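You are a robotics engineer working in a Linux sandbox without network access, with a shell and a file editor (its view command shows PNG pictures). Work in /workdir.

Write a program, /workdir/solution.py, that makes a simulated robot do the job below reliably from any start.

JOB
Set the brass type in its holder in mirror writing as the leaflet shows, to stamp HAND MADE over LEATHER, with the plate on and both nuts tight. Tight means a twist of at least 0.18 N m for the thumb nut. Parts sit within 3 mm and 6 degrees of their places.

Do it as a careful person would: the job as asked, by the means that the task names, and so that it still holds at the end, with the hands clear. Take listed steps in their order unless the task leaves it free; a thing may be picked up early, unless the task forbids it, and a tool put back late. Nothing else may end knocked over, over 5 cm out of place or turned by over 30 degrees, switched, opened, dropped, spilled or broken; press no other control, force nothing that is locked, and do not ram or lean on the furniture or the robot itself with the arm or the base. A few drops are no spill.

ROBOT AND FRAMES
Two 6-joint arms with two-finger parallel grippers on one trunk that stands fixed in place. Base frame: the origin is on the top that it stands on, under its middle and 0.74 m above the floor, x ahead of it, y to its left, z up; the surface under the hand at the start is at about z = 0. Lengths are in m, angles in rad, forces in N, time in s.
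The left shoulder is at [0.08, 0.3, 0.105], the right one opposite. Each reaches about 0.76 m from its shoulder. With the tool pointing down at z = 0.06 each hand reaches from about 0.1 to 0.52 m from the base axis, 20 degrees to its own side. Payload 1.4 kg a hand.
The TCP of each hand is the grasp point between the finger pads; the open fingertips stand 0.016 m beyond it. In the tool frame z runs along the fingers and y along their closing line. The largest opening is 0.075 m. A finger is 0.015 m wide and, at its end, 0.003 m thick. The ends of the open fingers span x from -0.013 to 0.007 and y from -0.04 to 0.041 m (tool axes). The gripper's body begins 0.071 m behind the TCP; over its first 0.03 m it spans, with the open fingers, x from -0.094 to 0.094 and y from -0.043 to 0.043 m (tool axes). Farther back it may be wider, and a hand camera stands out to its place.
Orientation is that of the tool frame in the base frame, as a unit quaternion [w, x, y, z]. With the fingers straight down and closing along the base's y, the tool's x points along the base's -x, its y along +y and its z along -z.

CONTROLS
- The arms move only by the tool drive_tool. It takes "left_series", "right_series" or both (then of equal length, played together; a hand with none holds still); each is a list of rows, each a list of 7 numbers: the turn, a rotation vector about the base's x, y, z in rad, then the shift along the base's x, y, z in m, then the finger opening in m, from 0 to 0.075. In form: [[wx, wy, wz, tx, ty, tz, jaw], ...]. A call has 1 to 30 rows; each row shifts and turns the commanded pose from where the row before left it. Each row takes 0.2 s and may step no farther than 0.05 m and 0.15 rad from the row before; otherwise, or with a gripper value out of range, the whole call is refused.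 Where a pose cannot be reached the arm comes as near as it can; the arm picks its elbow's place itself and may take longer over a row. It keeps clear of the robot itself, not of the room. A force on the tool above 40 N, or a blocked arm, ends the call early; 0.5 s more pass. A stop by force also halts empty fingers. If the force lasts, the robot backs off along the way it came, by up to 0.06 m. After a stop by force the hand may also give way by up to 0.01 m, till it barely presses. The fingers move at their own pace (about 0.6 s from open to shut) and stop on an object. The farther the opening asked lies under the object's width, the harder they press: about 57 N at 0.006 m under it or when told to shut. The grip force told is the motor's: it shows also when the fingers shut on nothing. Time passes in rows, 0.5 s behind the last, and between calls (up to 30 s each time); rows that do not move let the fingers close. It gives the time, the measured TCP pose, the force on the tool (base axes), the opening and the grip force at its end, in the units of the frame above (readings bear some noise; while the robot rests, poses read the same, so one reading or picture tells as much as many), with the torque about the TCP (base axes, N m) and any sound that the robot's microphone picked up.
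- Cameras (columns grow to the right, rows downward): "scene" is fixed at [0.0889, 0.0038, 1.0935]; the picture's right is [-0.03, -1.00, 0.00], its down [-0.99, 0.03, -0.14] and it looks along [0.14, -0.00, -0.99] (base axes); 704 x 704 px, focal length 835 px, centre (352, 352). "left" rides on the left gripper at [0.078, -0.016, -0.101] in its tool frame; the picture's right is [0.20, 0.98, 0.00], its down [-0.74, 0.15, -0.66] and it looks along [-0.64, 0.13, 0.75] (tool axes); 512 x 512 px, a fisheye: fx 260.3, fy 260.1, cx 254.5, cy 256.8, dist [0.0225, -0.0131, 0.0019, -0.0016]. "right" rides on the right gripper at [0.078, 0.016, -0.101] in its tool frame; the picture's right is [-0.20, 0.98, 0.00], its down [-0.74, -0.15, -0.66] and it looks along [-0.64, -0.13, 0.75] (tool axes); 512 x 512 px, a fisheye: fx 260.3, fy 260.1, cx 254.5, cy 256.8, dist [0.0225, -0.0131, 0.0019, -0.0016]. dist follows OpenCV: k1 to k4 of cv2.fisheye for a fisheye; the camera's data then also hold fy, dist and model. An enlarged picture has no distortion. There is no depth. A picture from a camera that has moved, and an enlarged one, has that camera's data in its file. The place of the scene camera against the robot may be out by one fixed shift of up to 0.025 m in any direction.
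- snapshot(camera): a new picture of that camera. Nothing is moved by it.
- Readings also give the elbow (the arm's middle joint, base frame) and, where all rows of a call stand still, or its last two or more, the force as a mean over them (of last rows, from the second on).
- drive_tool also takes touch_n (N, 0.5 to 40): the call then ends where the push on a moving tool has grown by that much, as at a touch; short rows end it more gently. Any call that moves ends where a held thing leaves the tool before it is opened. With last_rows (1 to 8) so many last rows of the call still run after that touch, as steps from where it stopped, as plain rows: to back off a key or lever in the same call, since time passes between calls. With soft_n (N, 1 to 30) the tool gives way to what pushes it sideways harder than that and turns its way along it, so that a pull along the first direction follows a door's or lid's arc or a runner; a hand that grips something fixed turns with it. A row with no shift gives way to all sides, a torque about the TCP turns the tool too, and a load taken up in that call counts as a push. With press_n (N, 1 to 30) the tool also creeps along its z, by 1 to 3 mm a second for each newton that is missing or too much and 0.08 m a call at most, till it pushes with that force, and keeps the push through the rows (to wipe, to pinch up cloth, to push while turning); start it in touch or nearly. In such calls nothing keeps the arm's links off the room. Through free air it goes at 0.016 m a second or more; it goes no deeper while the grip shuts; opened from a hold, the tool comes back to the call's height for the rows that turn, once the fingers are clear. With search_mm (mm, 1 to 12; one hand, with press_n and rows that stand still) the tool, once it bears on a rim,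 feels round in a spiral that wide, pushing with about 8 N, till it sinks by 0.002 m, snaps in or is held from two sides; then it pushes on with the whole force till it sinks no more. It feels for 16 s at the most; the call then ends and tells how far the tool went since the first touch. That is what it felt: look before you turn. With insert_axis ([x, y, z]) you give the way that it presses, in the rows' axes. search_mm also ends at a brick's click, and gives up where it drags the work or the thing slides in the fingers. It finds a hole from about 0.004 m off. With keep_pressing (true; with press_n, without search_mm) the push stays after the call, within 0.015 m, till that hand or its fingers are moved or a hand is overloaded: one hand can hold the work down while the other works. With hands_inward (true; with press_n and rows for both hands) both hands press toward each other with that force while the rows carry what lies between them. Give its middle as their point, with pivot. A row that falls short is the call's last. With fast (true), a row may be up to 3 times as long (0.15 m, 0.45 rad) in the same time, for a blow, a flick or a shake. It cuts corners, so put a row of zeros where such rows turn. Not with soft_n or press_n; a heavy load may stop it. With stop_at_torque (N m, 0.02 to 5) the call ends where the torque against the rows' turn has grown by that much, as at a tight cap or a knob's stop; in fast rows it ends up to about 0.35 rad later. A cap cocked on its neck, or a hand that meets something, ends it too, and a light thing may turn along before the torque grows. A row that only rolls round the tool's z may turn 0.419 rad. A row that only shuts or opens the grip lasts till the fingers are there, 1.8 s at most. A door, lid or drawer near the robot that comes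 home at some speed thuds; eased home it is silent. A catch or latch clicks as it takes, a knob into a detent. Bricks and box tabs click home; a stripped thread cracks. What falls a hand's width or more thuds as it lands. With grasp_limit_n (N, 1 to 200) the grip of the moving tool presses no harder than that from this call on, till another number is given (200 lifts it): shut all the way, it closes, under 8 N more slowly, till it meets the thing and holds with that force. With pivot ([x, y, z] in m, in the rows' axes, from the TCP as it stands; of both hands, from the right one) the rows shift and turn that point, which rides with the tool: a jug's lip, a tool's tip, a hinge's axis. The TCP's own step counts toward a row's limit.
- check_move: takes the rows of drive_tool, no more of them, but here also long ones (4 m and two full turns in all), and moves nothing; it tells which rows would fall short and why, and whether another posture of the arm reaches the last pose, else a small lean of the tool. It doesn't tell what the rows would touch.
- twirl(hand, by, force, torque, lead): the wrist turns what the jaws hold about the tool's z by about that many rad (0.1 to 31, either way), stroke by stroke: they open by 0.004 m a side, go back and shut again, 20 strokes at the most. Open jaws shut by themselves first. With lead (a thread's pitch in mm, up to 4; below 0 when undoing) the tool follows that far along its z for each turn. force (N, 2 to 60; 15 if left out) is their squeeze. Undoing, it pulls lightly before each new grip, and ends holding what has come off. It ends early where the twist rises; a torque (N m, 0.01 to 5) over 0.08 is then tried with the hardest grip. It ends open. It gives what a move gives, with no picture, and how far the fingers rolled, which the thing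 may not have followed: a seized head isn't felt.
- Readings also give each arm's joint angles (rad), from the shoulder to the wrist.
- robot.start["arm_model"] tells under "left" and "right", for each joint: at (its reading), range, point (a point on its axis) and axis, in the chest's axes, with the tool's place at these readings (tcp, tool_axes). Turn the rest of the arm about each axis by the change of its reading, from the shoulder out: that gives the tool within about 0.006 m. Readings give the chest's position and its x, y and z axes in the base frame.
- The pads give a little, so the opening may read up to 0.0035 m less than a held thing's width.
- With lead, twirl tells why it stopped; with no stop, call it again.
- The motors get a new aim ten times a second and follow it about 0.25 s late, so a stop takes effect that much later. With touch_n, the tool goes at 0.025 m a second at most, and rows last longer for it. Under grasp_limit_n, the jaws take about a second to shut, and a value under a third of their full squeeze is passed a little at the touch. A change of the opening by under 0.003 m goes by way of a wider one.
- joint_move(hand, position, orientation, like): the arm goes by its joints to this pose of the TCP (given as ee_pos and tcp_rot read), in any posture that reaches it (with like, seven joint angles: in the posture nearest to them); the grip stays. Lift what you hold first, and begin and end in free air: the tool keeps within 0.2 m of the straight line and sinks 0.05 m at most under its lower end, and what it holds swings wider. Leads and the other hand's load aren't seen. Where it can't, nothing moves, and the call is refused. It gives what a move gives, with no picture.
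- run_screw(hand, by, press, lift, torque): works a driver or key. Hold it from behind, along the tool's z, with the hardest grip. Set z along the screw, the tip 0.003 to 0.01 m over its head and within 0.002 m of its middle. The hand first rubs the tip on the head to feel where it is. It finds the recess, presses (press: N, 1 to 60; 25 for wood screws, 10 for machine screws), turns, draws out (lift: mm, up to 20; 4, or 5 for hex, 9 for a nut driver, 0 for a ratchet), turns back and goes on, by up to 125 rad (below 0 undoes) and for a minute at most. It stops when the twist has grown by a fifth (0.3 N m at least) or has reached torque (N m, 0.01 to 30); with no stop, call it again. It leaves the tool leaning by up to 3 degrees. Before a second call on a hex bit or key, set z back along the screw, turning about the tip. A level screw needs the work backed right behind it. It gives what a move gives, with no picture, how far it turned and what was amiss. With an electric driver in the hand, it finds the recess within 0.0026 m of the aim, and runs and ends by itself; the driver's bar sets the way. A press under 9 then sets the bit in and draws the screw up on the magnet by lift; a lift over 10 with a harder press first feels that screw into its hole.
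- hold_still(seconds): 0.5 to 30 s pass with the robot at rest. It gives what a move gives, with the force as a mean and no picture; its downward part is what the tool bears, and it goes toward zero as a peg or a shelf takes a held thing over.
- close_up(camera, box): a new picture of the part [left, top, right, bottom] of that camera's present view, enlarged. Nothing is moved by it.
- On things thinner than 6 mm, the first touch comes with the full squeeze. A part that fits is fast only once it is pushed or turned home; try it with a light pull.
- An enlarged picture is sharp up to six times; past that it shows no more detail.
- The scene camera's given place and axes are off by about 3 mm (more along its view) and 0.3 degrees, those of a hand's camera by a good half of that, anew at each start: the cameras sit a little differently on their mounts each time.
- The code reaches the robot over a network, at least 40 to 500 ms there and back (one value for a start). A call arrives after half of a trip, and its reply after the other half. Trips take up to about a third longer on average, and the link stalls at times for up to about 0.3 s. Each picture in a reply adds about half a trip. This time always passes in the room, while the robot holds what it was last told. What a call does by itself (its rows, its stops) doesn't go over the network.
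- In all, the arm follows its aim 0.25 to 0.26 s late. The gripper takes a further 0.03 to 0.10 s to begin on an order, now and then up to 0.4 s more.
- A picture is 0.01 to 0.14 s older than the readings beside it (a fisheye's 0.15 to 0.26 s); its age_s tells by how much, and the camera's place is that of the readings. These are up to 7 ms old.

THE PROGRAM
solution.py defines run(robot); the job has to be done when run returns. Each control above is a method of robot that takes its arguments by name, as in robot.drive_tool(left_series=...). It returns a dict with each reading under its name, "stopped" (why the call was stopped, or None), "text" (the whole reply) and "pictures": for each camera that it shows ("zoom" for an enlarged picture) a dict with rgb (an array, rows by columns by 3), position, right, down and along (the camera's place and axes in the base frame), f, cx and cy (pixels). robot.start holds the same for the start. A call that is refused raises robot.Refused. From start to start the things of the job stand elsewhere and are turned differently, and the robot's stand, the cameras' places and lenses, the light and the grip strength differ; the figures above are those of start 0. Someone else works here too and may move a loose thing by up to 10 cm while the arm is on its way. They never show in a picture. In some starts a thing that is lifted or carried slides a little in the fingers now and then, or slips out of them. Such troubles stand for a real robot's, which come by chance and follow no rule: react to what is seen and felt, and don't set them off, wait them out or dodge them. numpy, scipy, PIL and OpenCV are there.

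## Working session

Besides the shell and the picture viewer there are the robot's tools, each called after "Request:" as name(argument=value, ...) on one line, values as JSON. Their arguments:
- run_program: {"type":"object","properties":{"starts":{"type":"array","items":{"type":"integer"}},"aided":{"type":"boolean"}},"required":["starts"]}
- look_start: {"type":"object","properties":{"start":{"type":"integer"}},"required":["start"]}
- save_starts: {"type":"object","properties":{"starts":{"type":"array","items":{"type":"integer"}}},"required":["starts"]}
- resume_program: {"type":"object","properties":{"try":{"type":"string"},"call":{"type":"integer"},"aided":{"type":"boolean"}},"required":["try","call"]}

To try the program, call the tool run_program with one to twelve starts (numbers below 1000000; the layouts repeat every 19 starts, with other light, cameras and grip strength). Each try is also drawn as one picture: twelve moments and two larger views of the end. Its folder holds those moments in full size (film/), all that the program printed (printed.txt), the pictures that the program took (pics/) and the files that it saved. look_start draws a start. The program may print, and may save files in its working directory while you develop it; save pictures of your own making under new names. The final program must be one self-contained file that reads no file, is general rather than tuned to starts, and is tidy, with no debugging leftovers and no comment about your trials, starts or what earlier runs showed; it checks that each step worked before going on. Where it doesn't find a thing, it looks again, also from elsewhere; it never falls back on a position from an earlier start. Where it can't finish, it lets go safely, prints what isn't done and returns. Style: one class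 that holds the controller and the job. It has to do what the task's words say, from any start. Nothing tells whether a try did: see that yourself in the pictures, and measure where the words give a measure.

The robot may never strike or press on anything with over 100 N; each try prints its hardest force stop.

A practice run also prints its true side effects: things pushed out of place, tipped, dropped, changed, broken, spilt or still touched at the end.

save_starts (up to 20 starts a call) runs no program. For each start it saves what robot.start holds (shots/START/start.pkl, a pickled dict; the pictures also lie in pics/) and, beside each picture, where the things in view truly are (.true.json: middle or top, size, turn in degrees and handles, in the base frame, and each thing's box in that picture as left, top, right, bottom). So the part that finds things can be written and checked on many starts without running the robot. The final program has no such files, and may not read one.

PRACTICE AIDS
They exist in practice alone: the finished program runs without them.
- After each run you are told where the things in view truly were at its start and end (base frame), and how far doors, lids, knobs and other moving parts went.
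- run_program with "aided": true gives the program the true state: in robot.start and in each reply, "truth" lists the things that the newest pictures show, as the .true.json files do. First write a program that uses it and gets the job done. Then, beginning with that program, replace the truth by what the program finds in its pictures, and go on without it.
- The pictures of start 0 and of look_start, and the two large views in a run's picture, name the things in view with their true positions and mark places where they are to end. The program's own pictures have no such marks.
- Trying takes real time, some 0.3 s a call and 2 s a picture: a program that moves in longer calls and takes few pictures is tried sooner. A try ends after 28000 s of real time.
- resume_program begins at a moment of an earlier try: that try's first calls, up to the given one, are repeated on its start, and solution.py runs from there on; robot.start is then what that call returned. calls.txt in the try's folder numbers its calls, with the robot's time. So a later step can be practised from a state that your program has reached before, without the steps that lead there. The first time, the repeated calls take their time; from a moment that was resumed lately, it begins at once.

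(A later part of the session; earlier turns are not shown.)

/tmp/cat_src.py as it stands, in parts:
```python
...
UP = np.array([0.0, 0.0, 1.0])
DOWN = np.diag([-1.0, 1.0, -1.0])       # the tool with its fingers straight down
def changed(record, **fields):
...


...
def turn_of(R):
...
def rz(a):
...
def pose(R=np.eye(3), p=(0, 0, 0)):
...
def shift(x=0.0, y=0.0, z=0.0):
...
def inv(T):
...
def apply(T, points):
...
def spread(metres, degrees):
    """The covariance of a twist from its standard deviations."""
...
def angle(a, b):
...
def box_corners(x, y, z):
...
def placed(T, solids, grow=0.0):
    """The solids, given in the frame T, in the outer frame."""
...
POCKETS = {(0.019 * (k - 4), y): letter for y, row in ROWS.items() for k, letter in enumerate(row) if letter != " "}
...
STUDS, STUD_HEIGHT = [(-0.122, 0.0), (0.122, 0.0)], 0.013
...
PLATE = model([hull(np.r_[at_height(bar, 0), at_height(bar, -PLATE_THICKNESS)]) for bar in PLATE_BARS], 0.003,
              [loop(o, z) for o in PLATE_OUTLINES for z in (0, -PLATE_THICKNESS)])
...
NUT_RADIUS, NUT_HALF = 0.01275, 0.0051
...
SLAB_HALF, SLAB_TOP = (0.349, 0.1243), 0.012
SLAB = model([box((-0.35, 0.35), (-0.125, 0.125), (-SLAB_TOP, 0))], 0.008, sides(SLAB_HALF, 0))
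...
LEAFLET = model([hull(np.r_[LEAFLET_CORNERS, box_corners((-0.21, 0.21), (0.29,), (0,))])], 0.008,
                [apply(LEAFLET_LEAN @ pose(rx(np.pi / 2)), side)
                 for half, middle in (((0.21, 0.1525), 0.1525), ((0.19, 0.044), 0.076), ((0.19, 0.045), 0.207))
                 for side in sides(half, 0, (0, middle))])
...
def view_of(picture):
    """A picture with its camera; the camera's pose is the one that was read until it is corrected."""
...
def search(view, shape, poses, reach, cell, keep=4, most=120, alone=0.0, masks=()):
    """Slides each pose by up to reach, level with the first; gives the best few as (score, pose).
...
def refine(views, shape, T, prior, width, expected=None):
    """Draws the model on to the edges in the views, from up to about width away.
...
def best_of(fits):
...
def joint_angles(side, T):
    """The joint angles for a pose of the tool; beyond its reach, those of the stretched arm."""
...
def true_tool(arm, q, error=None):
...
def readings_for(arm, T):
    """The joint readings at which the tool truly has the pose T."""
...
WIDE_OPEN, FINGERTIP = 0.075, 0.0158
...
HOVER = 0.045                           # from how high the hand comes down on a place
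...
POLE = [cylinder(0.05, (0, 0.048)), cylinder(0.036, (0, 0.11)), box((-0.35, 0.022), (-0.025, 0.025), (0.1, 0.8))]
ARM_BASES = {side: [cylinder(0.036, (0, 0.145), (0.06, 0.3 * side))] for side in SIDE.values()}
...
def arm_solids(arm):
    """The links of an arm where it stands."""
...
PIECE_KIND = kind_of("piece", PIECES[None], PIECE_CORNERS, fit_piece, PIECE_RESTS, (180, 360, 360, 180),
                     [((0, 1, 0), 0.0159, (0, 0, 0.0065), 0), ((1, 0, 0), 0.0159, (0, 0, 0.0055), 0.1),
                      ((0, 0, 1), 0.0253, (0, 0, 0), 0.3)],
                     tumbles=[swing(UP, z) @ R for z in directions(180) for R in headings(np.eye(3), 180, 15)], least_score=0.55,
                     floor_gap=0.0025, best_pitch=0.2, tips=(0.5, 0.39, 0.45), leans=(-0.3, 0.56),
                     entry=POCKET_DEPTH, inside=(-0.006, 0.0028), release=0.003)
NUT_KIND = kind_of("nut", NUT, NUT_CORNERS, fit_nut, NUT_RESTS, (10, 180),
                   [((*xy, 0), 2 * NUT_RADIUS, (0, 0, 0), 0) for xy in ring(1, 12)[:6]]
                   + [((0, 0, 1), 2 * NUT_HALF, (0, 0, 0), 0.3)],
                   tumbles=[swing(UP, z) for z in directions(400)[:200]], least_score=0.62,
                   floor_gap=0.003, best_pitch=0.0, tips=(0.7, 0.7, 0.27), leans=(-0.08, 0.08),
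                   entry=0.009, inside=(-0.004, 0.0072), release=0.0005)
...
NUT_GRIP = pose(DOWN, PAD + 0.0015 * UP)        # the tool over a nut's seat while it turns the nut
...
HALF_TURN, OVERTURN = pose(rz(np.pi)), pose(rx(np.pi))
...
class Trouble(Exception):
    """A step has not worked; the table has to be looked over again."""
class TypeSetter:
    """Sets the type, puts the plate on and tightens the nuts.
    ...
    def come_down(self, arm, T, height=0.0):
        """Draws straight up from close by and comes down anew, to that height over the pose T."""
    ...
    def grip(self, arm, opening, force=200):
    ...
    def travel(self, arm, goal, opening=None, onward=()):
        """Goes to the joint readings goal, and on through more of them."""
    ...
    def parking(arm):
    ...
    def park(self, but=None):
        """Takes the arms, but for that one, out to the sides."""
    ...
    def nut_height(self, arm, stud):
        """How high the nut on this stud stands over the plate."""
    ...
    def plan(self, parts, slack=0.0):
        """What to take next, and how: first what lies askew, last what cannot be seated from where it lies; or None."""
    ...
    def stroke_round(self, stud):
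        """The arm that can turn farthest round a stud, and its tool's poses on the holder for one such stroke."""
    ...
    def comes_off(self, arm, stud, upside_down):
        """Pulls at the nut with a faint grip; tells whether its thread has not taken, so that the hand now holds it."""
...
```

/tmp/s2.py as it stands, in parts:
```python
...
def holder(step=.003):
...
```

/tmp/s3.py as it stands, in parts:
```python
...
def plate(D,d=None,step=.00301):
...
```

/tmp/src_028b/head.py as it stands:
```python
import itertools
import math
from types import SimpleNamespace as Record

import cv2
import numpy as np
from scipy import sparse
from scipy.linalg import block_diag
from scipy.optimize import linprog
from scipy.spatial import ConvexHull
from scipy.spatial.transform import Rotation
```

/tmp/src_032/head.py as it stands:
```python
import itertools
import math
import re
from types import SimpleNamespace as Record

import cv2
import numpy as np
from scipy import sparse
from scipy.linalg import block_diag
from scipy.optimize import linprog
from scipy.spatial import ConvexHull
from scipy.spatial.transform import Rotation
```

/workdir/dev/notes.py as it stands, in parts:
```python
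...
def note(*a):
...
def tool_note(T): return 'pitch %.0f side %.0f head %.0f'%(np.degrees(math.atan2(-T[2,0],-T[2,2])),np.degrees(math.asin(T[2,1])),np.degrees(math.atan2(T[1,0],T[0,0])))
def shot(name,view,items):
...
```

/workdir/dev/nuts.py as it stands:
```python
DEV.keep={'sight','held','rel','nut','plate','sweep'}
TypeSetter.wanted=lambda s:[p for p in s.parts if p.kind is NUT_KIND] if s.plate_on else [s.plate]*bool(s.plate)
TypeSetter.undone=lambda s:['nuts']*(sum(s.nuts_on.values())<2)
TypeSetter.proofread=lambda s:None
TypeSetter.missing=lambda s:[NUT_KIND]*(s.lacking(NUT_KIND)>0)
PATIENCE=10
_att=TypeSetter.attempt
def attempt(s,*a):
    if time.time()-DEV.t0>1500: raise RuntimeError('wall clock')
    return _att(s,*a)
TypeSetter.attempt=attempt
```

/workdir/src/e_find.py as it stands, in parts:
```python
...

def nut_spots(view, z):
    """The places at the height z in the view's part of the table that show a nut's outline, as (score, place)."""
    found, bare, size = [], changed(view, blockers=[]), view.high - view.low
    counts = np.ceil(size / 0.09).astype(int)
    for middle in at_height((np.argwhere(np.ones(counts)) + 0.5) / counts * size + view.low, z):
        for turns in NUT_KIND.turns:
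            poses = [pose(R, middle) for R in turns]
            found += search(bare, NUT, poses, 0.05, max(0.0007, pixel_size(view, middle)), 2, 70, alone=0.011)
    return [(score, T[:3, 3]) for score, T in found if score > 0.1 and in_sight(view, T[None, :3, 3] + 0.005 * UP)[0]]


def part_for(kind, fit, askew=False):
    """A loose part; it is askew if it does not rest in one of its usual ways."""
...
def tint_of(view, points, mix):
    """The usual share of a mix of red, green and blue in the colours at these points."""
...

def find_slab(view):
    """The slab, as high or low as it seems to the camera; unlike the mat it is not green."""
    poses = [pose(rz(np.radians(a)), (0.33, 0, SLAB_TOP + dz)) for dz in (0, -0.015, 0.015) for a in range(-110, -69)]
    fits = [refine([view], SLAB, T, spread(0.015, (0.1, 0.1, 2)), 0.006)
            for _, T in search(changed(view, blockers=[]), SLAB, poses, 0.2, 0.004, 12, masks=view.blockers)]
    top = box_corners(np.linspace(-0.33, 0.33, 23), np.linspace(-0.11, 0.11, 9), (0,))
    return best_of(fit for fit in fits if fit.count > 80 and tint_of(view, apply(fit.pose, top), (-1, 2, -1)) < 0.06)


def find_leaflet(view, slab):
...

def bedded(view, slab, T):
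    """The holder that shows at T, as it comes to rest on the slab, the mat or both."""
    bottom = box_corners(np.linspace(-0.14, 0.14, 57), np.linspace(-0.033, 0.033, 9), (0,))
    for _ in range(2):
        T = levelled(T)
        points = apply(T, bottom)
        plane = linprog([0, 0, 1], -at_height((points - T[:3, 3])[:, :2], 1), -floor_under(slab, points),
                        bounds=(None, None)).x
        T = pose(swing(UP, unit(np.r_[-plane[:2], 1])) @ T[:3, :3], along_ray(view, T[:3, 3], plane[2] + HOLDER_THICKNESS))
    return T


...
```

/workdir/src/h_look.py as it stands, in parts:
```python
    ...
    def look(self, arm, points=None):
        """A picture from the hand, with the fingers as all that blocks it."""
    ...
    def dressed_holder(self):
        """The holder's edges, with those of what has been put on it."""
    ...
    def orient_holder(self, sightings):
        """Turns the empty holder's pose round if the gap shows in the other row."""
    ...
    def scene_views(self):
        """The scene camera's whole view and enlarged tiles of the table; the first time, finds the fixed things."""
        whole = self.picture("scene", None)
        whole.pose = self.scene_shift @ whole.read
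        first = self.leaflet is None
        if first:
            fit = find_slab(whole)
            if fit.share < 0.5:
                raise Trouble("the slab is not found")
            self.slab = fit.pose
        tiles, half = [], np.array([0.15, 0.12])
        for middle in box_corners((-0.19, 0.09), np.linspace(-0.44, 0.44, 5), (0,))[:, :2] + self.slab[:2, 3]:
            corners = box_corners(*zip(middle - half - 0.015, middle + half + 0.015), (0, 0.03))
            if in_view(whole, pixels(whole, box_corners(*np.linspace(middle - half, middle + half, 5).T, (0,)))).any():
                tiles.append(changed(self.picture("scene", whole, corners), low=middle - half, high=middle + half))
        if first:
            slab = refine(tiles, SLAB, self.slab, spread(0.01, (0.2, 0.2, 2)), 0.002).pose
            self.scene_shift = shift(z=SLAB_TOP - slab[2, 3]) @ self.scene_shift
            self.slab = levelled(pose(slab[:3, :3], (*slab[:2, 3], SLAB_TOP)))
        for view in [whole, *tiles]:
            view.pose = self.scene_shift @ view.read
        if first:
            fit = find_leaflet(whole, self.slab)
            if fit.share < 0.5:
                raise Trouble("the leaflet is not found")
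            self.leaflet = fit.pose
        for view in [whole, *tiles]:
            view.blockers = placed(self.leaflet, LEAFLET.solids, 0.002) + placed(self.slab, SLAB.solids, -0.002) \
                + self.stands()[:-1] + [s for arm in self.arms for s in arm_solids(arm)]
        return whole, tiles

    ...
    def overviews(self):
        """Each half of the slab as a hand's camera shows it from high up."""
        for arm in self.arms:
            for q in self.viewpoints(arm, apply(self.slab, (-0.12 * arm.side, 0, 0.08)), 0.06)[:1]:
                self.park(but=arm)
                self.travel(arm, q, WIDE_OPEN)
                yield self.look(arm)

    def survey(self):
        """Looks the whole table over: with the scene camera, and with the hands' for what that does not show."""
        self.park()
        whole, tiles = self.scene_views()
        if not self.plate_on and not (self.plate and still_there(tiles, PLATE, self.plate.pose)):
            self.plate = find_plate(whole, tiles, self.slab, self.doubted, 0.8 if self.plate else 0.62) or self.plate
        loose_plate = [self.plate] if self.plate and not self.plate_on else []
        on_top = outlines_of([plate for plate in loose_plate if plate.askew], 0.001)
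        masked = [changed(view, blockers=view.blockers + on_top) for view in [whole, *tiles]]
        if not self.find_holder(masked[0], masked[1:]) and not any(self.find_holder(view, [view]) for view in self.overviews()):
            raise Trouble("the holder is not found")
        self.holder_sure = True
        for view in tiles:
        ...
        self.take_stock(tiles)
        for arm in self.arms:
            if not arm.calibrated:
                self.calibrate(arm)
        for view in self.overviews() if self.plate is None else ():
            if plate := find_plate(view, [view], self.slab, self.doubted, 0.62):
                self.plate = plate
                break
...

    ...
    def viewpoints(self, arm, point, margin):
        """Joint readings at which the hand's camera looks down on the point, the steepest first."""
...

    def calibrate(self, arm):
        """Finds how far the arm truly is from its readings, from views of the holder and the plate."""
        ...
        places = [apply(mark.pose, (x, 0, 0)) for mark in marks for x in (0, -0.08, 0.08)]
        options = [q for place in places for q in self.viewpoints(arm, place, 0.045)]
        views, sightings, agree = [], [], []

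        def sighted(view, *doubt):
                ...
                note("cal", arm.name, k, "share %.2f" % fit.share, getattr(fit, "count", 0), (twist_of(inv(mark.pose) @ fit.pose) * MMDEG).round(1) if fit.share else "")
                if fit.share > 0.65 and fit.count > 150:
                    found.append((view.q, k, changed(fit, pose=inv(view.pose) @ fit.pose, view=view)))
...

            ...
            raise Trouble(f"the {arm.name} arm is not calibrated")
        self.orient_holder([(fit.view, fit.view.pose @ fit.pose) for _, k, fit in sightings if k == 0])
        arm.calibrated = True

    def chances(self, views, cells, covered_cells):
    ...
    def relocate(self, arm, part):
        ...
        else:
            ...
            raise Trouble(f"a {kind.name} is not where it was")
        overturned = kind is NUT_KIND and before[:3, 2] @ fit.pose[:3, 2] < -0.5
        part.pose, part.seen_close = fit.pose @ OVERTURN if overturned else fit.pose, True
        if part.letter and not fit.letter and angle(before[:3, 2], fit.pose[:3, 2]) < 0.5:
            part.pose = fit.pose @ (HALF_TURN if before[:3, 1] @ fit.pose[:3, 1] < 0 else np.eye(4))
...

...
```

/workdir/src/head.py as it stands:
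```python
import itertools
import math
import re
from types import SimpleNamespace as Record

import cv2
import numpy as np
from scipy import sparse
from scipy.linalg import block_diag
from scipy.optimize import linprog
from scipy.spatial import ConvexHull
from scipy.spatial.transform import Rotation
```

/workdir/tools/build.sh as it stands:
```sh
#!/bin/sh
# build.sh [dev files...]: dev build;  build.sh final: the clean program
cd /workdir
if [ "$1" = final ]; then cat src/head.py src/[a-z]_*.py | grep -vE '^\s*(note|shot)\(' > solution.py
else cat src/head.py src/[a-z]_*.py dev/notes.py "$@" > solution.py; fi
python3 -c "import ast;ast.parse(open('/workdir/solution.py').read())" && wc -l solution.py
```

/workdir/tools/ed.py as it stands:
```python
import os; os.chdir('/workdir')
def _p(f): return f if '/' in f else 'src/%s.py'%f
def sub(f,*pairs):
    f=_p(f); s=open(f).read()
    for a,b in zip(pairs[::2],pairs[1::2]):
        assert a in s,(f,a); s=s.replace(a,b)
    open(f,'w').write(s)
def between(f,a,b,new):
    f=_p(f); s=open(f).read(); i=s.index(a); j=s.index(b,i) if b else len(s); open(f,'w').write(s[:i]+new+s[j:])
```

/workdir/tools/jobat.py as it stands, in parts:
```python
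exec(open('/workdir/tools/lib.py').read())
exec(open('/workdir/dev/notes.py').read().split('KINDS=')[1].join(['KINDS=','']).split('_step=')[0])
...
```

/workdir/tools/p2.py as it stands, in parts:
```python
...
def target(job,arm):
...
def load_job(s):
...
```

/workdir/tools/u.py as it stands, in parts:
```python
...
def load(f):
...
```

```bash
cd /workdir; sed -i 's/SLAB, poses, 0.2, 0.004, 12, masks/SLAB, poses, 0.25, 0.004, 12, masks/' src/e_find.py; cat > /tmp/fs2.py <<'EOF'
exec(open('/workdir/tools/lib.py').read())
files={}
for f in sorted(glob.glob('runs/0[123]?_start*/pics/002_scene.png')):
    files[int(re.search(r'start(\d+)',f)[1])]=f
arms=[Record(side=s) for s in (1,-1)]
for a in arms: a.q=TypeSetter.parking(a)
B=[s for a in arms for s in arm_solids(a)]+[s for x in ARM_BASES.values() for s in x]+POLE[:-1]
for a in arms: a.q=joint_angles(a.side,pose(DOWN,(.397,.297*a.side,.117)))
B0=[s for a in arms for s in arm_solids(a)]+[s for x in ARM_BASES.values() for s in x]+POLE[:-1]
def d(fit,slab=np.eye(4)): return '%.2f %3d %s'%(fit.share,getattr(fit,'count',0),(inv(slab)@fit.pose)[:3,3].round(3) if fit.share else '')
for s,f in sorted(files.items()):
    if s<47: continue
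    for g,BB in ((f,B),(f.replace('002_','000_'),B0)):
        v=view_of(load(g)); a=find_slab(v); w=changed(v,blockers=BB); fit=find_slab(w)
        if not fit.share: print(s,'none'); continue
        print(s,v.pose[:3,3].round(2),d(a),d(fit),'leaf',d(find_leaflet(v,fit.pose),fit.pose),d(find_leaflet(w,fit.pose),fit.pose))
for s in range(100,120):
    v=view_of(load('shots/%d/pics/000_scene.png'%s))
    if v.pose[2,3]>0.9 and abs(v.pose[1,3])<.4: continue
    a=find_slab(v); w=changed(v,blockers=B0); fit=find_slab(w)
    print(s,v.pose[:3,3].round(2),d(a),d(fit),'leaf',d(find_leaflet(v,fit.pose),fit.pose),d(find_leaflet(w,fit.pose),fit.pose))
EOF
python3 /tmp/fs2.py
```

```text
47 [-0.17  0.59  0.4 ] 0.78 232 [ 0.355 -0.023  0.03 ] 0.76 101 [ 0.39  -0.185 -0.002] leaf 0.44 402 [-0.141  0.208 -0.013] 0.00   0 
47 [-0.17  0.59  0.4 ] 0.80 232 [ 0.354 -0.023  0.03 ] 0.96 131 [ 0.354 -0.023  0.03 ] leaf 0.61 408 [ 0.004  0.177 -0.012] 0.00   0 
48 [-0.06  0.35  0.88] 0.97 236 [ 0.355 -0.135  0.033] 0.97 236 [ 0.355 -0.135  0.033] leaf 0.83 390 [ 0.02   0.173 -0.013] 0.83 390 [ 0.02   0.173 -0.013]
48 [-0.06  0.35  0.88] 0.82 236 [ 0.359 -0.141  0.026] 0.82 165 [ 0.358 -0.172  0.029] leaf 0.88 390 [-0.016  0.172 -0.012] 0.85 329 [-0.015  0.171 -0.012]
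49 [-0.08  0.01  1.38] 0.99 236 [ 0.306 -0.087  0.016] 0.99 236 [ 0.306 -0.087  0.016] leaf 1.00 341 [ 0.036  0.182 -0.011] 1.00 341 [ 0.036  0.182 -0.011]
49 [-0.08  0.01  1.38] 0.88 236 [ 0.306 -0.087  0.015] 1.00 148 [ 0.307 -0.087  0.014] leaf 0.93 341 [ 0.035  0.183 -0.012] 1.00 265 [ 0.035  0.183 -0.012]
50 [-0.28  0.41  0.71] 0.96 236 [ 0.379 -0.16   0.026] 0.96 236 [ 0.379 -0.16   0.026] leaf 0.97 412 [ 0.01   0.16  -0.013] 0.97 412 [ 0.01   0.16  -0.013]
50 [-0.28  0.41  0.71] 0.85 236 [ 0.381 -0.163  0.025] 0.93 141 [ 0.38  -0.071  0.025] leaf 0.81 412 [ 0.102  0.161 -0.013] 0.84 325 [ 0.119  0.16  -0.012]
52 [-0.    0.14  0.99] 0.98 236 [ 0.261 -0.109  0.02 ] 0.98 236 [ 0.261 -0.109  0.02 ] leaf 1.00 362 [ 0.002  0.185 -0.01 ] 1.00 362 [ 0.002  0.185 -0.01 ]
52 [-0.    0.14  0.99] 0.87 236 [ 0.257 -0.109  0.028] 1.00 161 [ 0.262 -0.108  0.018] leaf 0.95 363 [ 0.002  0.186 -0.011] 1.00 295 [ 0.002  0.186 -0.011]
54 [-0.08  0.1   1.35] 1.00 236 [0.366 0.116 0.015] 1.00 236 [0.366 0.116 0.015] leaf 0.99 360 [-0.016  0.184 -0.01 ] 0.99 360 [-0.016  0.184 -0.01 ]
54 [-0.08  0.1   1.35] 0.91 236 [0.366 0.116 0.015] 0.98 195 [0.366 0.116 0.015] leaf 0.92 360 [-0.015  0.184 -0.011] 0.99 295 [-0.015  0.184 -0.011]
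56 [0.   0.35 0.94] 0.98 236 [ 0.366 -0.201  0.014] 0.98 236 [ 0.366 -0.201  0.014] leaf 0.97 349 [-0.041  0.192 -0.012] 0.97 349 [-0.041  0.192 -0.012]
56 [0.   0.35 0.94] 0.87 236 [ 0.366 -0.198  0.014] 1.00 158 [ 0.366 -0.201  0.014] leaf 0.98 349 [-0.041  0.192 -0.012] 1.00 312 [-0.041  0.192 -0.012]
58 [0.07 0.06 1.04] 1.00 227 [0.298 0.066 0.029] 1.00 227 [0.298 0.066 0.029] leaf 0.96 333 [ 0.032  0.187 -0.011] 0.96 333 [ 0.032  0.187 -0.011]
58 [0.07 0.06 1.04] 0.86 230 [0.301 0.064 0.023] 1.00 150 [0.297 0.068 0.034] leaf 0.96 333 [ 0.033  0.188 -0.013] 0.96 326 [ 0.033  0.188 -0.013]
64 [-0.52  0.92  0.36] 0.65 236 [0.341 0.005 0.025] 0.48 175 [ 0.086 -0.057  0.012] leaf 0.47 412 [-0.008  0.287 -0.012] 0.75  33 [-0.09   0.286 -0.011]
64 [-0.52  0.92  0.36] 0.69 236 [0.341 0.005 0.025] 0.80 169 [0.34  0.005 0.025] leaf 0.56 412 [-0.028  0.179 -0.013] 1.00  25 [ 0.011  0.183 -0.012]
70 [-0.1   0.06  1.  ] 0.95 236 [ 0.367 -0.006  0.024] 0.95 236 [ 0.367 -0.006  0.024] leaf 0.92 346 [-0.008  0.18  -0.011] 0.92 346 [-0.008  0.18  -0.011]
70 [-0.1   0.06  1.  ] 0.91 236 [ 0.366 -0.006  0.025] 0.94 147 [ 0.367 -0.006  0.024] leaf 0.92 345 [-0.008  0.18  -0.011] 0.92 345 [-0.008  0.18  -0.011]
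71 [0.02 0.04 1.02] 0.98 236 [ 0.27  -0.099  0.021] 0.98 236 [ 0.27  -0.099  0.021] leaf 0.96 383 [ 0.001  0.186 -0.01 ] 0.96 383 [ 0.001  0.186 -0.01 ]
71 [0.02 0.04 1.02] 0.87 236 [ 0.271 -0.098  0.018] 1.00 160 [ 0.267 -0.1    0.029] leaf 0.94 383 [ 0.     0.186 -0.012] 1.00 306 [ 0.     0.186 -0.012]
72 [-0.5  -0.93  0.65] 0.84 236 [ 0.32  -0.052  0.013] 0.75 144 [0.326 0.194 0.008] leaf 0.50 412 [ 0.15   0.185 -0.013] 0.54 148 [ 0.14   0.194 -0.012]
72 [-0.5  -0.93  0.65] 0.92 236 [ 0.319 -0.054  0.014] 0.99 159 [ 0.319 -0.054  0.014] leaf 0.64 412 [-0.002  0.18  -0.012] 0.83  32 [-0.079  0.317 -0.012]
107 [ 0.01 -0.93  0.42] 0.98 236 [ 0.357 -0.164  0.032] 0.98 236 [ 0.357 -0.164  0.032] leaf 0.90 385 [ 0.     0.159 -0.012] 0.90 385 [ 0.     0.159 -0.012]
107 [ 0.01 -0.93  0.42] 0.93 236 [ 0.356 -0.164  0.032] 0.94 138 [ 0.357 -0.174  0.031] leaf 0.70 385 [-0.019  0.167 -0.013] 0.96 136 [-0.017  0.169 -0.013]
118 [0.06 0.74 0.37] 0.96 236 [ 0.359 -0.11   0.022] 0.96 236 [ 0.359 -0.11   0.022] leaf 0.99 387 [ 0.009  0.193 -0.012] 0.99 387 [ 0.009  0.193 -0.012]
118 [0.06 0.74 0.37] 0.76 236 [ 0.359 -0.109  0.022] 0.86  84 [ 0.351 -0.078  0.029] leaf 0.65 378 [-0.053  0.136 -0.012] 0.00   0 
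100 [-0.21  0.42  0.73] 0.87 236 [ 0.35  -0.042  0.018] 0.96 140 [ 0.351 -0.045  0.016] leaf 0.88 412 [ 0.01   0.193 -0.013] 0.95 357 [ 0.01   0.193 -0.013]
102 [-0.02 -0.74  1.08] 0.71 236 [0.361 0.004 0.02 ] 0.88 138 [0.361 0.004 0.02 ] leaf 0.75 366 [-0.015  0.174 -0.012] 0.94 257 [-0.016  0.174 -0.012]
105 [0.01 0.6  0.68] 0.70 236 [ 0.357 -0.239  0.021] 0.89  93 [ 0.366 -0.198 -0.004] leaf 0.55 397 [ 0.042  0.218 -0.012] 0.61 281 [ 0.043  0.218 -0.012]
107 [ 0.01 -0.93  0.42] 0.93 236 [ 0.356 -0.164  0.032] 0.94 138 [ 0.357 -0.174  0.031] leaf 0.70 385 [-0.019  0.167 -0.013] 0.96 136 [-0.017  0.169 -0.013]
111 [-0.23 -0.39  0.7 ] 0.84 236 [0.351 0.121 0.016] 0.92 144 [0.351 0.025 0.016] leaf 0.95 412 [-0.11   0.188 -0.014] 0.90 347 [-0.13   0.188 -0.014]
115 [ 0.1  -0.58  0.74] 0.86 236 [0.317 0.067 0.021] 0.92  94 [0.566 0.248 0.019] leaf 0.52 232 [ 0.005  0.133 -0.012] 0.62 226 [ 0.044  0.095 -0.012]
118 [0.06 0.74 0.37] 0.77 236 [ 0.35  -0.099  0.03 ] 0.86  88 [ 0.36  -0.12  -0.001] leaf 0.71 403 [ 0.065  0.222 -0.01 ] 0.00   0 
```

```bash
cd /workdir; cat > /tmp/e35.py <<'EOF'
import sys; sys.path.insert(0,'tools')
from ed import *
between('e_find', "def find_slab(view):", "def bedded(", '''def find_slab(views):
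    """The slab, as high or low as it seems to the camera; unlike the mat it is not green."""
    poses = [pose(rz(np.radians(a)), (0.33, 0, SLAB_TOP + dz)) for dz in (0, -0.015, 0.015) for a in range(-110, -69)]
    fits = [refine(views, SLAB, T, spread(0.015, (0.1, 0.1, 2)), 0.006)
            for view in views for _, T in search(view, SLAB, poses, 0.28, 0.004, 12)]
    top = box_corners(np.linspace(-0.33, 0.33, 23), np.linspace(-0.11, 0.11, 9), (0,))
    return best_of(fit for fit in fits if tint_of(views[0], apply(fit.pose, top), (-1, 2, -1)) < 0.06)


def find_leaflet(views, slab):
    poses = [slab @ pose(rz(np.radians(a)), (0, 0.18, -SLAB_TOP)) for a in range(-15, 16)]
    return best_of(refine(views, LEAFLET, T, spread((0.02, 0.02, 0.001), (0.5, 0.2, 2)), 0.005)
                   for view in views for _, T in search(view, LEAFLET, poses, 0.08, 0.004, 6))


''')
sub('h_look', """        first = self.leaflet is None
        if first:
            fit = find_slab(whole)
""", """        first = self.leaflet is None
        if first:
            earlier = changed(view_of(self.robot.start["pictures"]["scene"]), pose=whole.pose)      # the arms hid other things
            fit = find_slab([whole, earlier])
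""", """            fit = find_leaflet(whole, self.slab)
            if fit.share < 0.5:""", """            fit = find_leaflet([whole, changed(earlier, pose=whole.pose)], self.slab)
            if fit.share < 0.4:""")
EOF
python3 /tmp/e35.py; cat > /tmp/fs2.py <<'EOF'
exec(open('/workdir/tools/lib.py').read())
files={}
for f in sorted(glob.glob('runs/0[123]?_start*/pics/002_scene.png')):
    files[int(re.search(r'start(\d+)',f)[1])]=f
def d(fit,slab=np.eye(4)): return '%.2f %3d %s'%(fit.share,getattr(fit,'count',0),(inv(slab)@fit.pose)[:3,3].round(3) if fit.share else '')
for s,f in sorted(files.items()):
    vs=[view_of(load(g)) for g in (f,f.replace('002_','000_'))]
    a=find_slab(vs); l=find_leaflet(vs,a.pose)
    print(s,vs[0].pose[:3,3].round(2),d(a),'leaf',d(l,a.pose),'%.0f'%np.degrees(turn_of((inv(a.pose)@l.pose)[:3,:3])[2]))
EOF
python3 /tmp/fs2.py
```

```text
0 [0.09 0.   1.09] 0.90 472 [ 0.352 -0.104  0.019] leaf 0.89 554 [-0.     0.175 -0.009] -0
2 [-0.04  0.03  1.02] 0.96 472 [0.346 0.006 0.016] leaf 0.95 618 [-0.001  0.176 -0.01 ] -0
4 [0.04 0.16 0.99] 0.97 464 [ 0.354 -0.102  0.018] leaf 1.00 778 [-0.004  0.188 -0.011] 1
5 [0.1  0.11 1.02] 0.96 472 [ 0.375 -0.031  0.022] leaf 1.00 664 [ 0.012  0.19  -0.009] -1
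13 [-0.29 -0.63  1.09] 0.89 472 [ 0.357 -0.017  0.021] leaf 0.80 824 [-0.013  0.183 -0.014] 2
19 [-0.21 -0.08  1.38] 0.95 472 [ 0.364 -0.079  0.019] leaf 0.98 824 [-0.     0.177 -0.01 ] 0
20 [-0.03 -0.08  1.  ] 0.95 472 [0.304 0.056 0.009] leaf 1.00 696 [ 0.031  0.187 -0.009] 1
21 [-0.06  0.02  1.01] 0.98 472 [0.352 0.014 0.02 ] leaf 0.87 582 [ 0.     0.177 -0.01 ] 0
22 [-0.09 -0.02  1.06] 0.92 472 [ 0.268 -0.152  0.024] leaf 0.91 824 [ 0.03   0.186 -0.01 ] -1
24 [0.07 0.14 1.01] 0.98 472 [ 0.362 -0.033  0.022] leaf 1.00 688 [ 0.013  0.19  -0.009] -1
26 [-0.18  0.67  1.09] 0.88 472 [0.364 0.001 0.023] leaf 0.83 786 [ 0.005  0.176 -0.015] 1
32 [-0.08  0.06  1.  ] 0.94 472 [ 0.357 -0.015  0.029] leaf 0.90 618 [-0.009  0.18  -0.01 ] 2
34 [-0.21 -0.23  1.32] 0.96 472 [ 0.292 -0.053  0.012] leaf 0.98 824 [ 0.002  0.175 -0.011] -1
42 [ 0.13 -0.1   1.04] 0.90 472 [ 0.359 -0.1    0.022] leaf 0.99 802 [-0.004  0.187 -0.009] 1
44 [-0.07 -0.    1.  ] 0.96 472 [0.303 0.003 0.014] leaf 0.91 570 [-0.     0.176 -0.01 ] -0
46 [0.02 0.   1.03] 0.96 472 [0.345 0.009 0.023] leaf 0.99 708 [ 0.012  0.178 -0.01 ] 1
47 [-0.17  0.59  0.4 ] 0.79 464 [ 0.355 -0.023  0.03 ] leaf 0.59 814 [ 0.009  0.185 -0.013] -1
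48 [-0.06  0.35  0.88] 0.88 472 [ 0.359 -0.141  0.026] leaf 0.87 782 [ 0.017  0.171 -0.012] -1
49 [-0.08  0.01  1.38] 0.93 472 [ 0.306 -0.087  0.016] leaf 0.91 682 [ 0.035  0.182 -0.011] -1
50 [-0.28  0.41  0.71] 0.91 472 [ 0.381 -0.164  0.025] leaf 0.94 824 [ 0.007  0.16  -0.012] 1
52 [-0.    0.14  0.99] 0.93 472 [ 0.261 -0.108  0.019] leaf 0.97 724 [ 0.002  0.185 -0.01 ] -2
54 [-0.08  0.1   1.35] 0.96 472 [0.366 0.116 0.015] leaf 0.95 720 [-0.015  0.183 -0.009] 1
56 [0.   0.35 0.94] 0.94 472 [ 0.366 -0.201  0.014] leaf 0.99 698 [-0.041  0.192 -0.012] -0
58 [0.07 0.06 1.04] 0.89 450 [0.297 0.068 0.034] leaf 0.93 666 [ 0.033  0.188 -0.014] 1
64 [-0.52  0.92  0.36] 0.68 472 [0.341 0.004 0.024] leaf 0.64 824 [-0.017  0.186 -0.014] 5
70 [-0.1   0.06  1.  ] 0.93 472 [ 0.366 -0.006  0.024] leaf 0.92 690 [-0.008  0.18  -0.01 ] 2
71 [0.02 0.04 1.02] 0.94 472 [ 0.27  -0.099  0.02 ] leaf 0.95 766 [ 0.001  0.186 -0.011] -2
72 [-0.5  -0.93  0.65] 0.88 472 [ 0.318 -0.054  0.015] leaf 0.65 824 [ 0.002  0.173 -0.012] -1
107 [ 0.01 -0.93  0.42] 0.95 472 [ 0.357 -0.163  0.032] leaf 0.81 770 [ 0.001  0.159 -0.011] 1
118 [0.06 0.74 0.37] 0.86 472 [ 0.359 -0.11   0.022] leaf 0.92 774 [ 0.009  0.193 -0.012] 0
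```

```bash
cd /workdir; cat > /tmp/e36.py <<'EOF'
import sys; sys.path.insert(0,'tools')
from ed import *
sub('h_look', """        for arm in self.arms:
            for q in self.viewpoints(arm, apply(self.slab, (-0.12 * arm.side, 0, 0.08)), 0.06)[:1]:
                self.park(but=arm)
                self.travel(arm, q, WIDE_OPEN)
                yield self.look(arm)
""", """        for arm in self.arms:
            self.calibrate(arm)
            for q in self.viewpoints(arm, apply(self.slab, (-0.12 * arm.side, 0, 0.08)), 0.06)[:1]:
                self.park(but=arm)
                self.travel(arm, q, WIDE_OPEN)
                view = self.look(arm)
                shot("overview", view, [(SLAB, self.slab)])
                yield changed(view, blockers=view.blockers + placed(self.leaflet, LEAFLET.solids, 0.006))
""", """            if not arm.calibrated:
                self.calibrate(arm)
""", """            self.calibrate(arm)
""")
between('h_look', "    def calibrate(self, arm):", "        options = [q for place", '''    def landmarks(self):
        """The things whose places are known well enough to calibrate an arm by, each with the points on it to look at."""
        if self.holder is None:
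            marks = [Record(shape=SLAB, pose=self.slab, cov=spread(0.001, 0.15), spots=(-0.25, 0.25))]
        else:
            tilt = 0.1 if self.holder[2, 2] > 0.9999 else 0.5
            marks = [Record(shape=self.dressed_holder(), pose=self.holder, spots=(0, -0.08, 0.08),
                            cov=spread((0.001, 0.001, 0.0005), (tilt, tilt, 0.2)))]
        if self.plate and not self.plate.askew:
            marks.append(Record(shape=PLATE, pose=self.plate.pose, cov=spread((0.0015, 0.0015, 0.0007), 0.25), spots=(0, -0.08, 0.08)))
        return marks

    def calibrate(self, arm):
        """Finds how far the arm truly is from its readings, unless that has been done with the holder as a landmark."""
        if arm.calibrated:
            return
        marks = self.landmarks()
        places = [apply(mark.pose, (x, 0, 0)) for mark in marks for x in mark.spots]
''')
sub('h_look', "if fit.share > 0.65 and fit.count > 150:", "if fit.share > 0.65 and fit.count > min(150, len(mark.shape.points) / 3):",
"""        self.orient_holder([(fit.view, fit.view.pose @ fit.pose) for _, k, fit in sightings if k == 0])
        arm.calibrated = True
""", """        if self.holder is not None:
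            self.orient_holder([(fit.view, fit.view.pose @ fit.pose) for _, k, fit in sightings if k == 0])
            arm.calibrated = True
""")
EOF
python3 /tmp/e36.py; grep -n "find_long_part(whole" -A3 src/h_look.py; cat tools/p2.py | head -60
```

```text
87:        for fit in find_long_part(whole, tiles, shape, self.slab, 360 if self.filled else 180):
88-            T = bedded(whole, self.slab, fit.pose)
89-            fits.append(changed(refine(fit.views, shape, T, spread((0.01, 0.01, 0.003), (0.7, 0.7, 2)), 0.0015),
90-                                views=fit.views))
import sys; sys.path.insert(0,'/workdir/tools')
from lib import *
TypeSetter.held_back=lambda s,a,p:-1 if min(elbow_room(a,q) for q in p[-4:])>0.003 else len(p)-1
def target(job,arm):
    try: return job.target_for(arm)
    except Trouble: return None
def load_job(s):
    L=pickle.load(open(scenes()[s],'rb')); job=TypeSetter(Record(start=L['start'])); job.take_readings(L['park']); Y=Record(**pickle.load(open(f'/tmp/lay{s}.pkl','rb')))
    job.slab,job.leaflet,job.holder=Y.slab,Y.leaflet,Y.holder; job.plate=Record(kind=PLATE_KIND,pose=Y.plate,letter=None,askew=False,seen_close=False)
    job.parts=[Record(kind=PIECE_KIND if k=='piece' else NUT_KIND,pose=T,letter=l,askew=False,seen_close=True) for k,T,l in Y.parts]
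    for a in job.arms: a.parked=a.calibrated=True; a.aim=a.q
    if s==3:
        for a in job.arms: a.error[BASE_ERROR]=(-.01,.01,0,0,0,0); a.from_world=shift(.01,-.01)
    job.parts=[p for p in job.parts if not (s==9 and p.kind is PIECE_KIND and not p.letter and abs(p.pose[1,3])>.45)]
    need=list(POCKETS.values())+list('KFB')
    for p in job.parts:
        if p.letter in need: need.remove(p.letter)
    for p in job.parts: p.true=p.letter or ((need or ['K']).pop(0) if p.kind is PIECE_KIND else None)
    return job,need
if __name__=='__main__':
  for s in map(int,sys.argv[1:]):
    job,need=load_job(s); out=[]; t0=time.time(); worst=0
    for n in range(70):
        if not job.undone(): break
        t1=time.time(); w=job.wanted()
        if not w:
            if len(job.filled)<17: out.append('unseen:'+''.join(l for p,l in POCKETS.items() if p not in job.filled)); job.filled=set(POCKETS); continue
            out.append('unseen nut'); break
        plan=job.plan(w)
        if plan is None:
            out.append('NOPLAN'+str([(p.letter or p.kind.name,p.pose[:3,3].round(3).tolist(),round(np.degrees(angle(p.pose[:3,2],UP)))) for p in w]))
            if len(job.filled)<17: job.filled=set(POCKETS); job.parts=[p for p in job.parts if all(p is not x for x in w)]; continue
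            if not job.plate_on: job.plate_on=True; continue
            break
        arm,part=plan.arm,plan.part
        for a in job.arms: a.parked=a is not arm; a.q=job.parking(a)
        arm.held=Record(part=part,pose=inv(plan.grip.pose),width=plan.grip.width,blind=plan.grip.blind,taken_at=part.pose@plan.grip.approach); arm.width=plan.grip.width
        tg=target(job,arm); worst=max(worst,time.time()-t1)
        if tg is None: out.append('NOTARGET'); break
        name=('#' if plan.grip.blind else '!'*(plan.grip.plain is not plan.grip))+(part.letter or {'piece':'?','plate':'P','nut':'o'}[part.kind.name])
        if tg.seat is None:
            part.pose=tg.stage.pose; arm.q=readings_for(arm,shift(z=HOVER)@tg.pose@plan.grip.pose); out.append(f'{name}{arm.name[0]}>{plan.moves}')
            if part.pose[2,2]>.9: part.letter=part.true
        else:
            arm.q=readings_for(arm,shift(z=HOVER)@job.holder@tg.seat@plan.grip.pose); out.append(f'{name}{arm.name[0]}')
            if part.kind is PLATE_KIND: job.plate_on=True
            else:
                job.parts=[p for p in job.parts if p is not part]
                if part.kind is NUT_KIND: job.nuts_on[tg.place]=True
                else: job.filled.add(tg.place)
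        arm.held=None
    print(s,len(out),'%.0fs worst %.0f'%(time.time()-t0,worst),' '.join(out),flush=True)
```

```bash
cd /workdir; ls /tmp/lay*.pkl | tr '\n' ' '; cat > /tmp/p5.py <<'EOF'
import sys; sys.path.insert(0,'/workdir/tools')
from p2 import *
for s in map(int,sys.argv[1:]):
  for stud in STUDS:
    job,need=load_job(s); job.filled=set(POCKETS); job.plate_on=True
    job.parts=[p for p in job.parts if p.kind is PIECE_KIND and p.letter in tuple('KFB')]
    job.nuts_on={x:True for x in STUDS if x!=stud}
    arm,stroke=job.stroke_round(stud); T=job.holder@stroke[0]; ih=inv(NUT_GRIP)@OVERTURN
    part=part_for(NUT_KIND,Record(pose=T@ih,letter=None)); job.parts.append(part); out=[]; t0=time.time()
    arm.held=Record(part=part,pose=ih,width=2*NUT_RADIUS,blind=False,taken_at=T); arm.width=.025; arm.q=readings_for(arm,shift(z=.033)@T); arm.parked=False
    for n in range(7):
        t1=time.time(); tg=target(job,arm)
        if tg is None: out.append('NOTARGET'); break
        if tg.seat is not None: out.append('seat'); break
        out.append('%s rest%d tip%.0f (%s) %.0fs'%(arm.name[0],tg.stage.rest,np.degrees(angle(tg.pose[:3,2],tg.stage.pose[:3,2])),tool_note(tg.tool)[:9],time.time()-t1))
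        part.pose=tg.stage.pose; part.seen_close=True; arm.q=readings_for(arm,shift(z=HOVER)@tg.tool); arm.held=None
        t1=time.time(); plan=job.plan([part])
        if plan is None: out.append('NOPLAN'); break
        arm=plan.arm
        for a in job.arms: a.parked=a is not arm; a.q=job.parking(a)
        out.append('| take m%d %s w%.0f %.0fs'%(plan.moves,tool_note(part.pose@plan.grip.pose)[:9],plan.grip.width*1000,time.time()-t1))
        arm.held=Record(part=part,pose=inv(plan.grip.pose),width=plan.grip.width,blind=plan.grip.blind,taken_at=part.pose@plan.grip.approach); arm.width=plan.grip.width
    print(s,'%.0fs'%(time.time()-t0),*out,flush=True)
EOF
(timeout 500 python3 /tmp/p5.py 13 0 > /tmp/a.txt 2>&1 &) ; timeout 500 python3 /tmp/p5.py 15 7; sleep 5; cat /tmp/a.txt
```

```text
/tmp/lay0.pkl /tmp/lay1.pkl /tmp/lay10.pkl /tmp/lay12.pkl /tmp/lay13.pkl /tmp/lay15.pkl /tmp/lay16.pkl /tmp/lay18.pkl /tmp/lay2.pkl /tmp/lay3.pkl /tmp/lay4.pkl /tmp/lay5.pkl /tmp/lay6.pkl /tmp/lay7.pkl /tmp/lay8.pkl /tmp/lay9.pkl 15 23s l rest2 tip0 (pitch -0 ) 10s | take m3 pitch -29 w26 7s r rest1 tip14 (pitch 47 ) 3s | take m2 pitch 37  w26 1s l rest0 tip20 (pitch -33) 2s | take m1 pitch -0  w26 0s seat
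15 17s l rest2 tip0 (pitch -0 ) 7s | take m3 pitch -29 w26 4s r rest1 tip14 (pitch 47 ) 3s | take m2 pitch 37  w26 1s l rest0 tip20 (pitch -33) 1s | take m1 pitch -0  w26 0s seat
7 21s r rest2 tip0 (pitch -0 ) 8s | take m3 pitch -29 w26 5s l rest1 tip14 (pitch 47 ) 5s | take m2 pitch 37  w26 2s r rest0 tip20 (pitch -33) 1s | take m1 pitch -0  w26 0s seat
7 24s l rest2 tip0 (pitch -0 ) 11s | take m3 pitch 44  w26 6s l rest1 tip13 (pitch -33) 4s | take m2 pitch -13 w26 2s l rest0 tip30 (pitch 47 ) 1s | take m1 pitch -0  w26 0s seat
13 21s l rest2 tip0 (pitch -0 ) 9s | take m3 pitch -29 w26 5s r rest1 tip14 (pitch 47 ) 4s | take m2 pitch 37  w26 1s l rest0 tip20 (pitch -33) 1s | take m1 pitch -0  w26 0s seat
13 20s r rest2 tip0 (pitch -0 ) 7s | take m3 pitch -29 w26 5s r rest1 tip14 (pitch 47 ) 4s | take m2 pitch 37  w26 2s l rest0 tip20 (pitch -33) 1s | take m1 pitch -0  w26 0s seat
0 22s l rest2 tip0 (pitch -0 ) 9s | take m3 pitch 44  w26 6s l rest1 tip13 (pitch -33) 3s | take m2 pitch -13 w26 2s l rest0 tip30 (pitch 47 ) 2s | take m1 pitch -0  w26 0s seat
0 20s r rest2 tip0 (pitch -0 ) 9s | take m3 pitch -29 w26 5s r rest1 tip14 (pitch 47 ) 4s | take m2 pitch -24 w26 2s r rest0 tip26 (pitch 40 ) 1s | take m1 pitch -0  w26 0s seat
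```

```bash
cd /workdir; cat > /tmp/e37.py <<'EOF'
import sys; sys.path.insert(0,'tools')
from ed import *
sub('h_look', """        overturned = kind is NUT_KIND and before[:3, 2] @ fit.pose[:3, 2] < -0.5
        part.pose, part.seen_close = fit.pose @ OVERTURN if overturned else fit.pose, True
""", """        part.pose, part.seen_close = same_way_up(before, fit.pose) if kind is NUT_KIND else fit.pose, True
""")
sub('e_find', """def nut_spots(view, z):""", '''def same_way_up(before, T):
    """A nut's pose T, with the same face as its top as in the pose before; one on edge falls on the face that leads."""
    top = before[:3, 2] - UP * (before[:3, 2] @ (T - before)[:3, 3]) / NUT_RADIUS * (abs(before[2, 2]) < 0.3)
    return T @ OVERTURN if top @ T[:3, 2] < -0.4 else T


def nut_spots(view, z):''')
EOF
python3 /tmp/e37.py
sed -i 's/>1500/>2300/' dev/nuts.py
cat > dev/flip.py <<'EOF'
# practice: turns one nut over before it is put on, and pulls at one whose thread has taken
FL=Record(flipped=False,pulled=False)
_w=TypeSetter.wanted
def wanted(s):
    w=_w(s)
    if s.plate_on and w and not FL.flipped:
        FL.flipped=True
        if all(p.pose[2,2]>.9 for p in w): w[0].pose=w[0].pose@OVERTURN; w[0].seen_close=True; FL.part=w[0]; note('FLIP')
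    return [p for p in w if p is getattr(FL,'part',0)] or w
TypeSetter.wanted=wanted
_rd=TypeSetter.run_down
def run_down(s,arm,path,binds):
    r=_rd(s,arm,path,binds)
    if not FL.pulled:
        FL.pulled=True; note('PULL TEST'); stud=[k for k,v in s.nuts_on.items() if not v][0]
        if s.comes_off(arm,stud,False): raise Trouble('came off')
        s.nut_height(arm,stud); s.come_down(arm,true_tool(arm,path[0]))
    return r
TypeSetter.run_down=run_down
EOF
sh tools/build.sh dev/nuts.py dev/flip.py
```

```text
2645 solution.py
```

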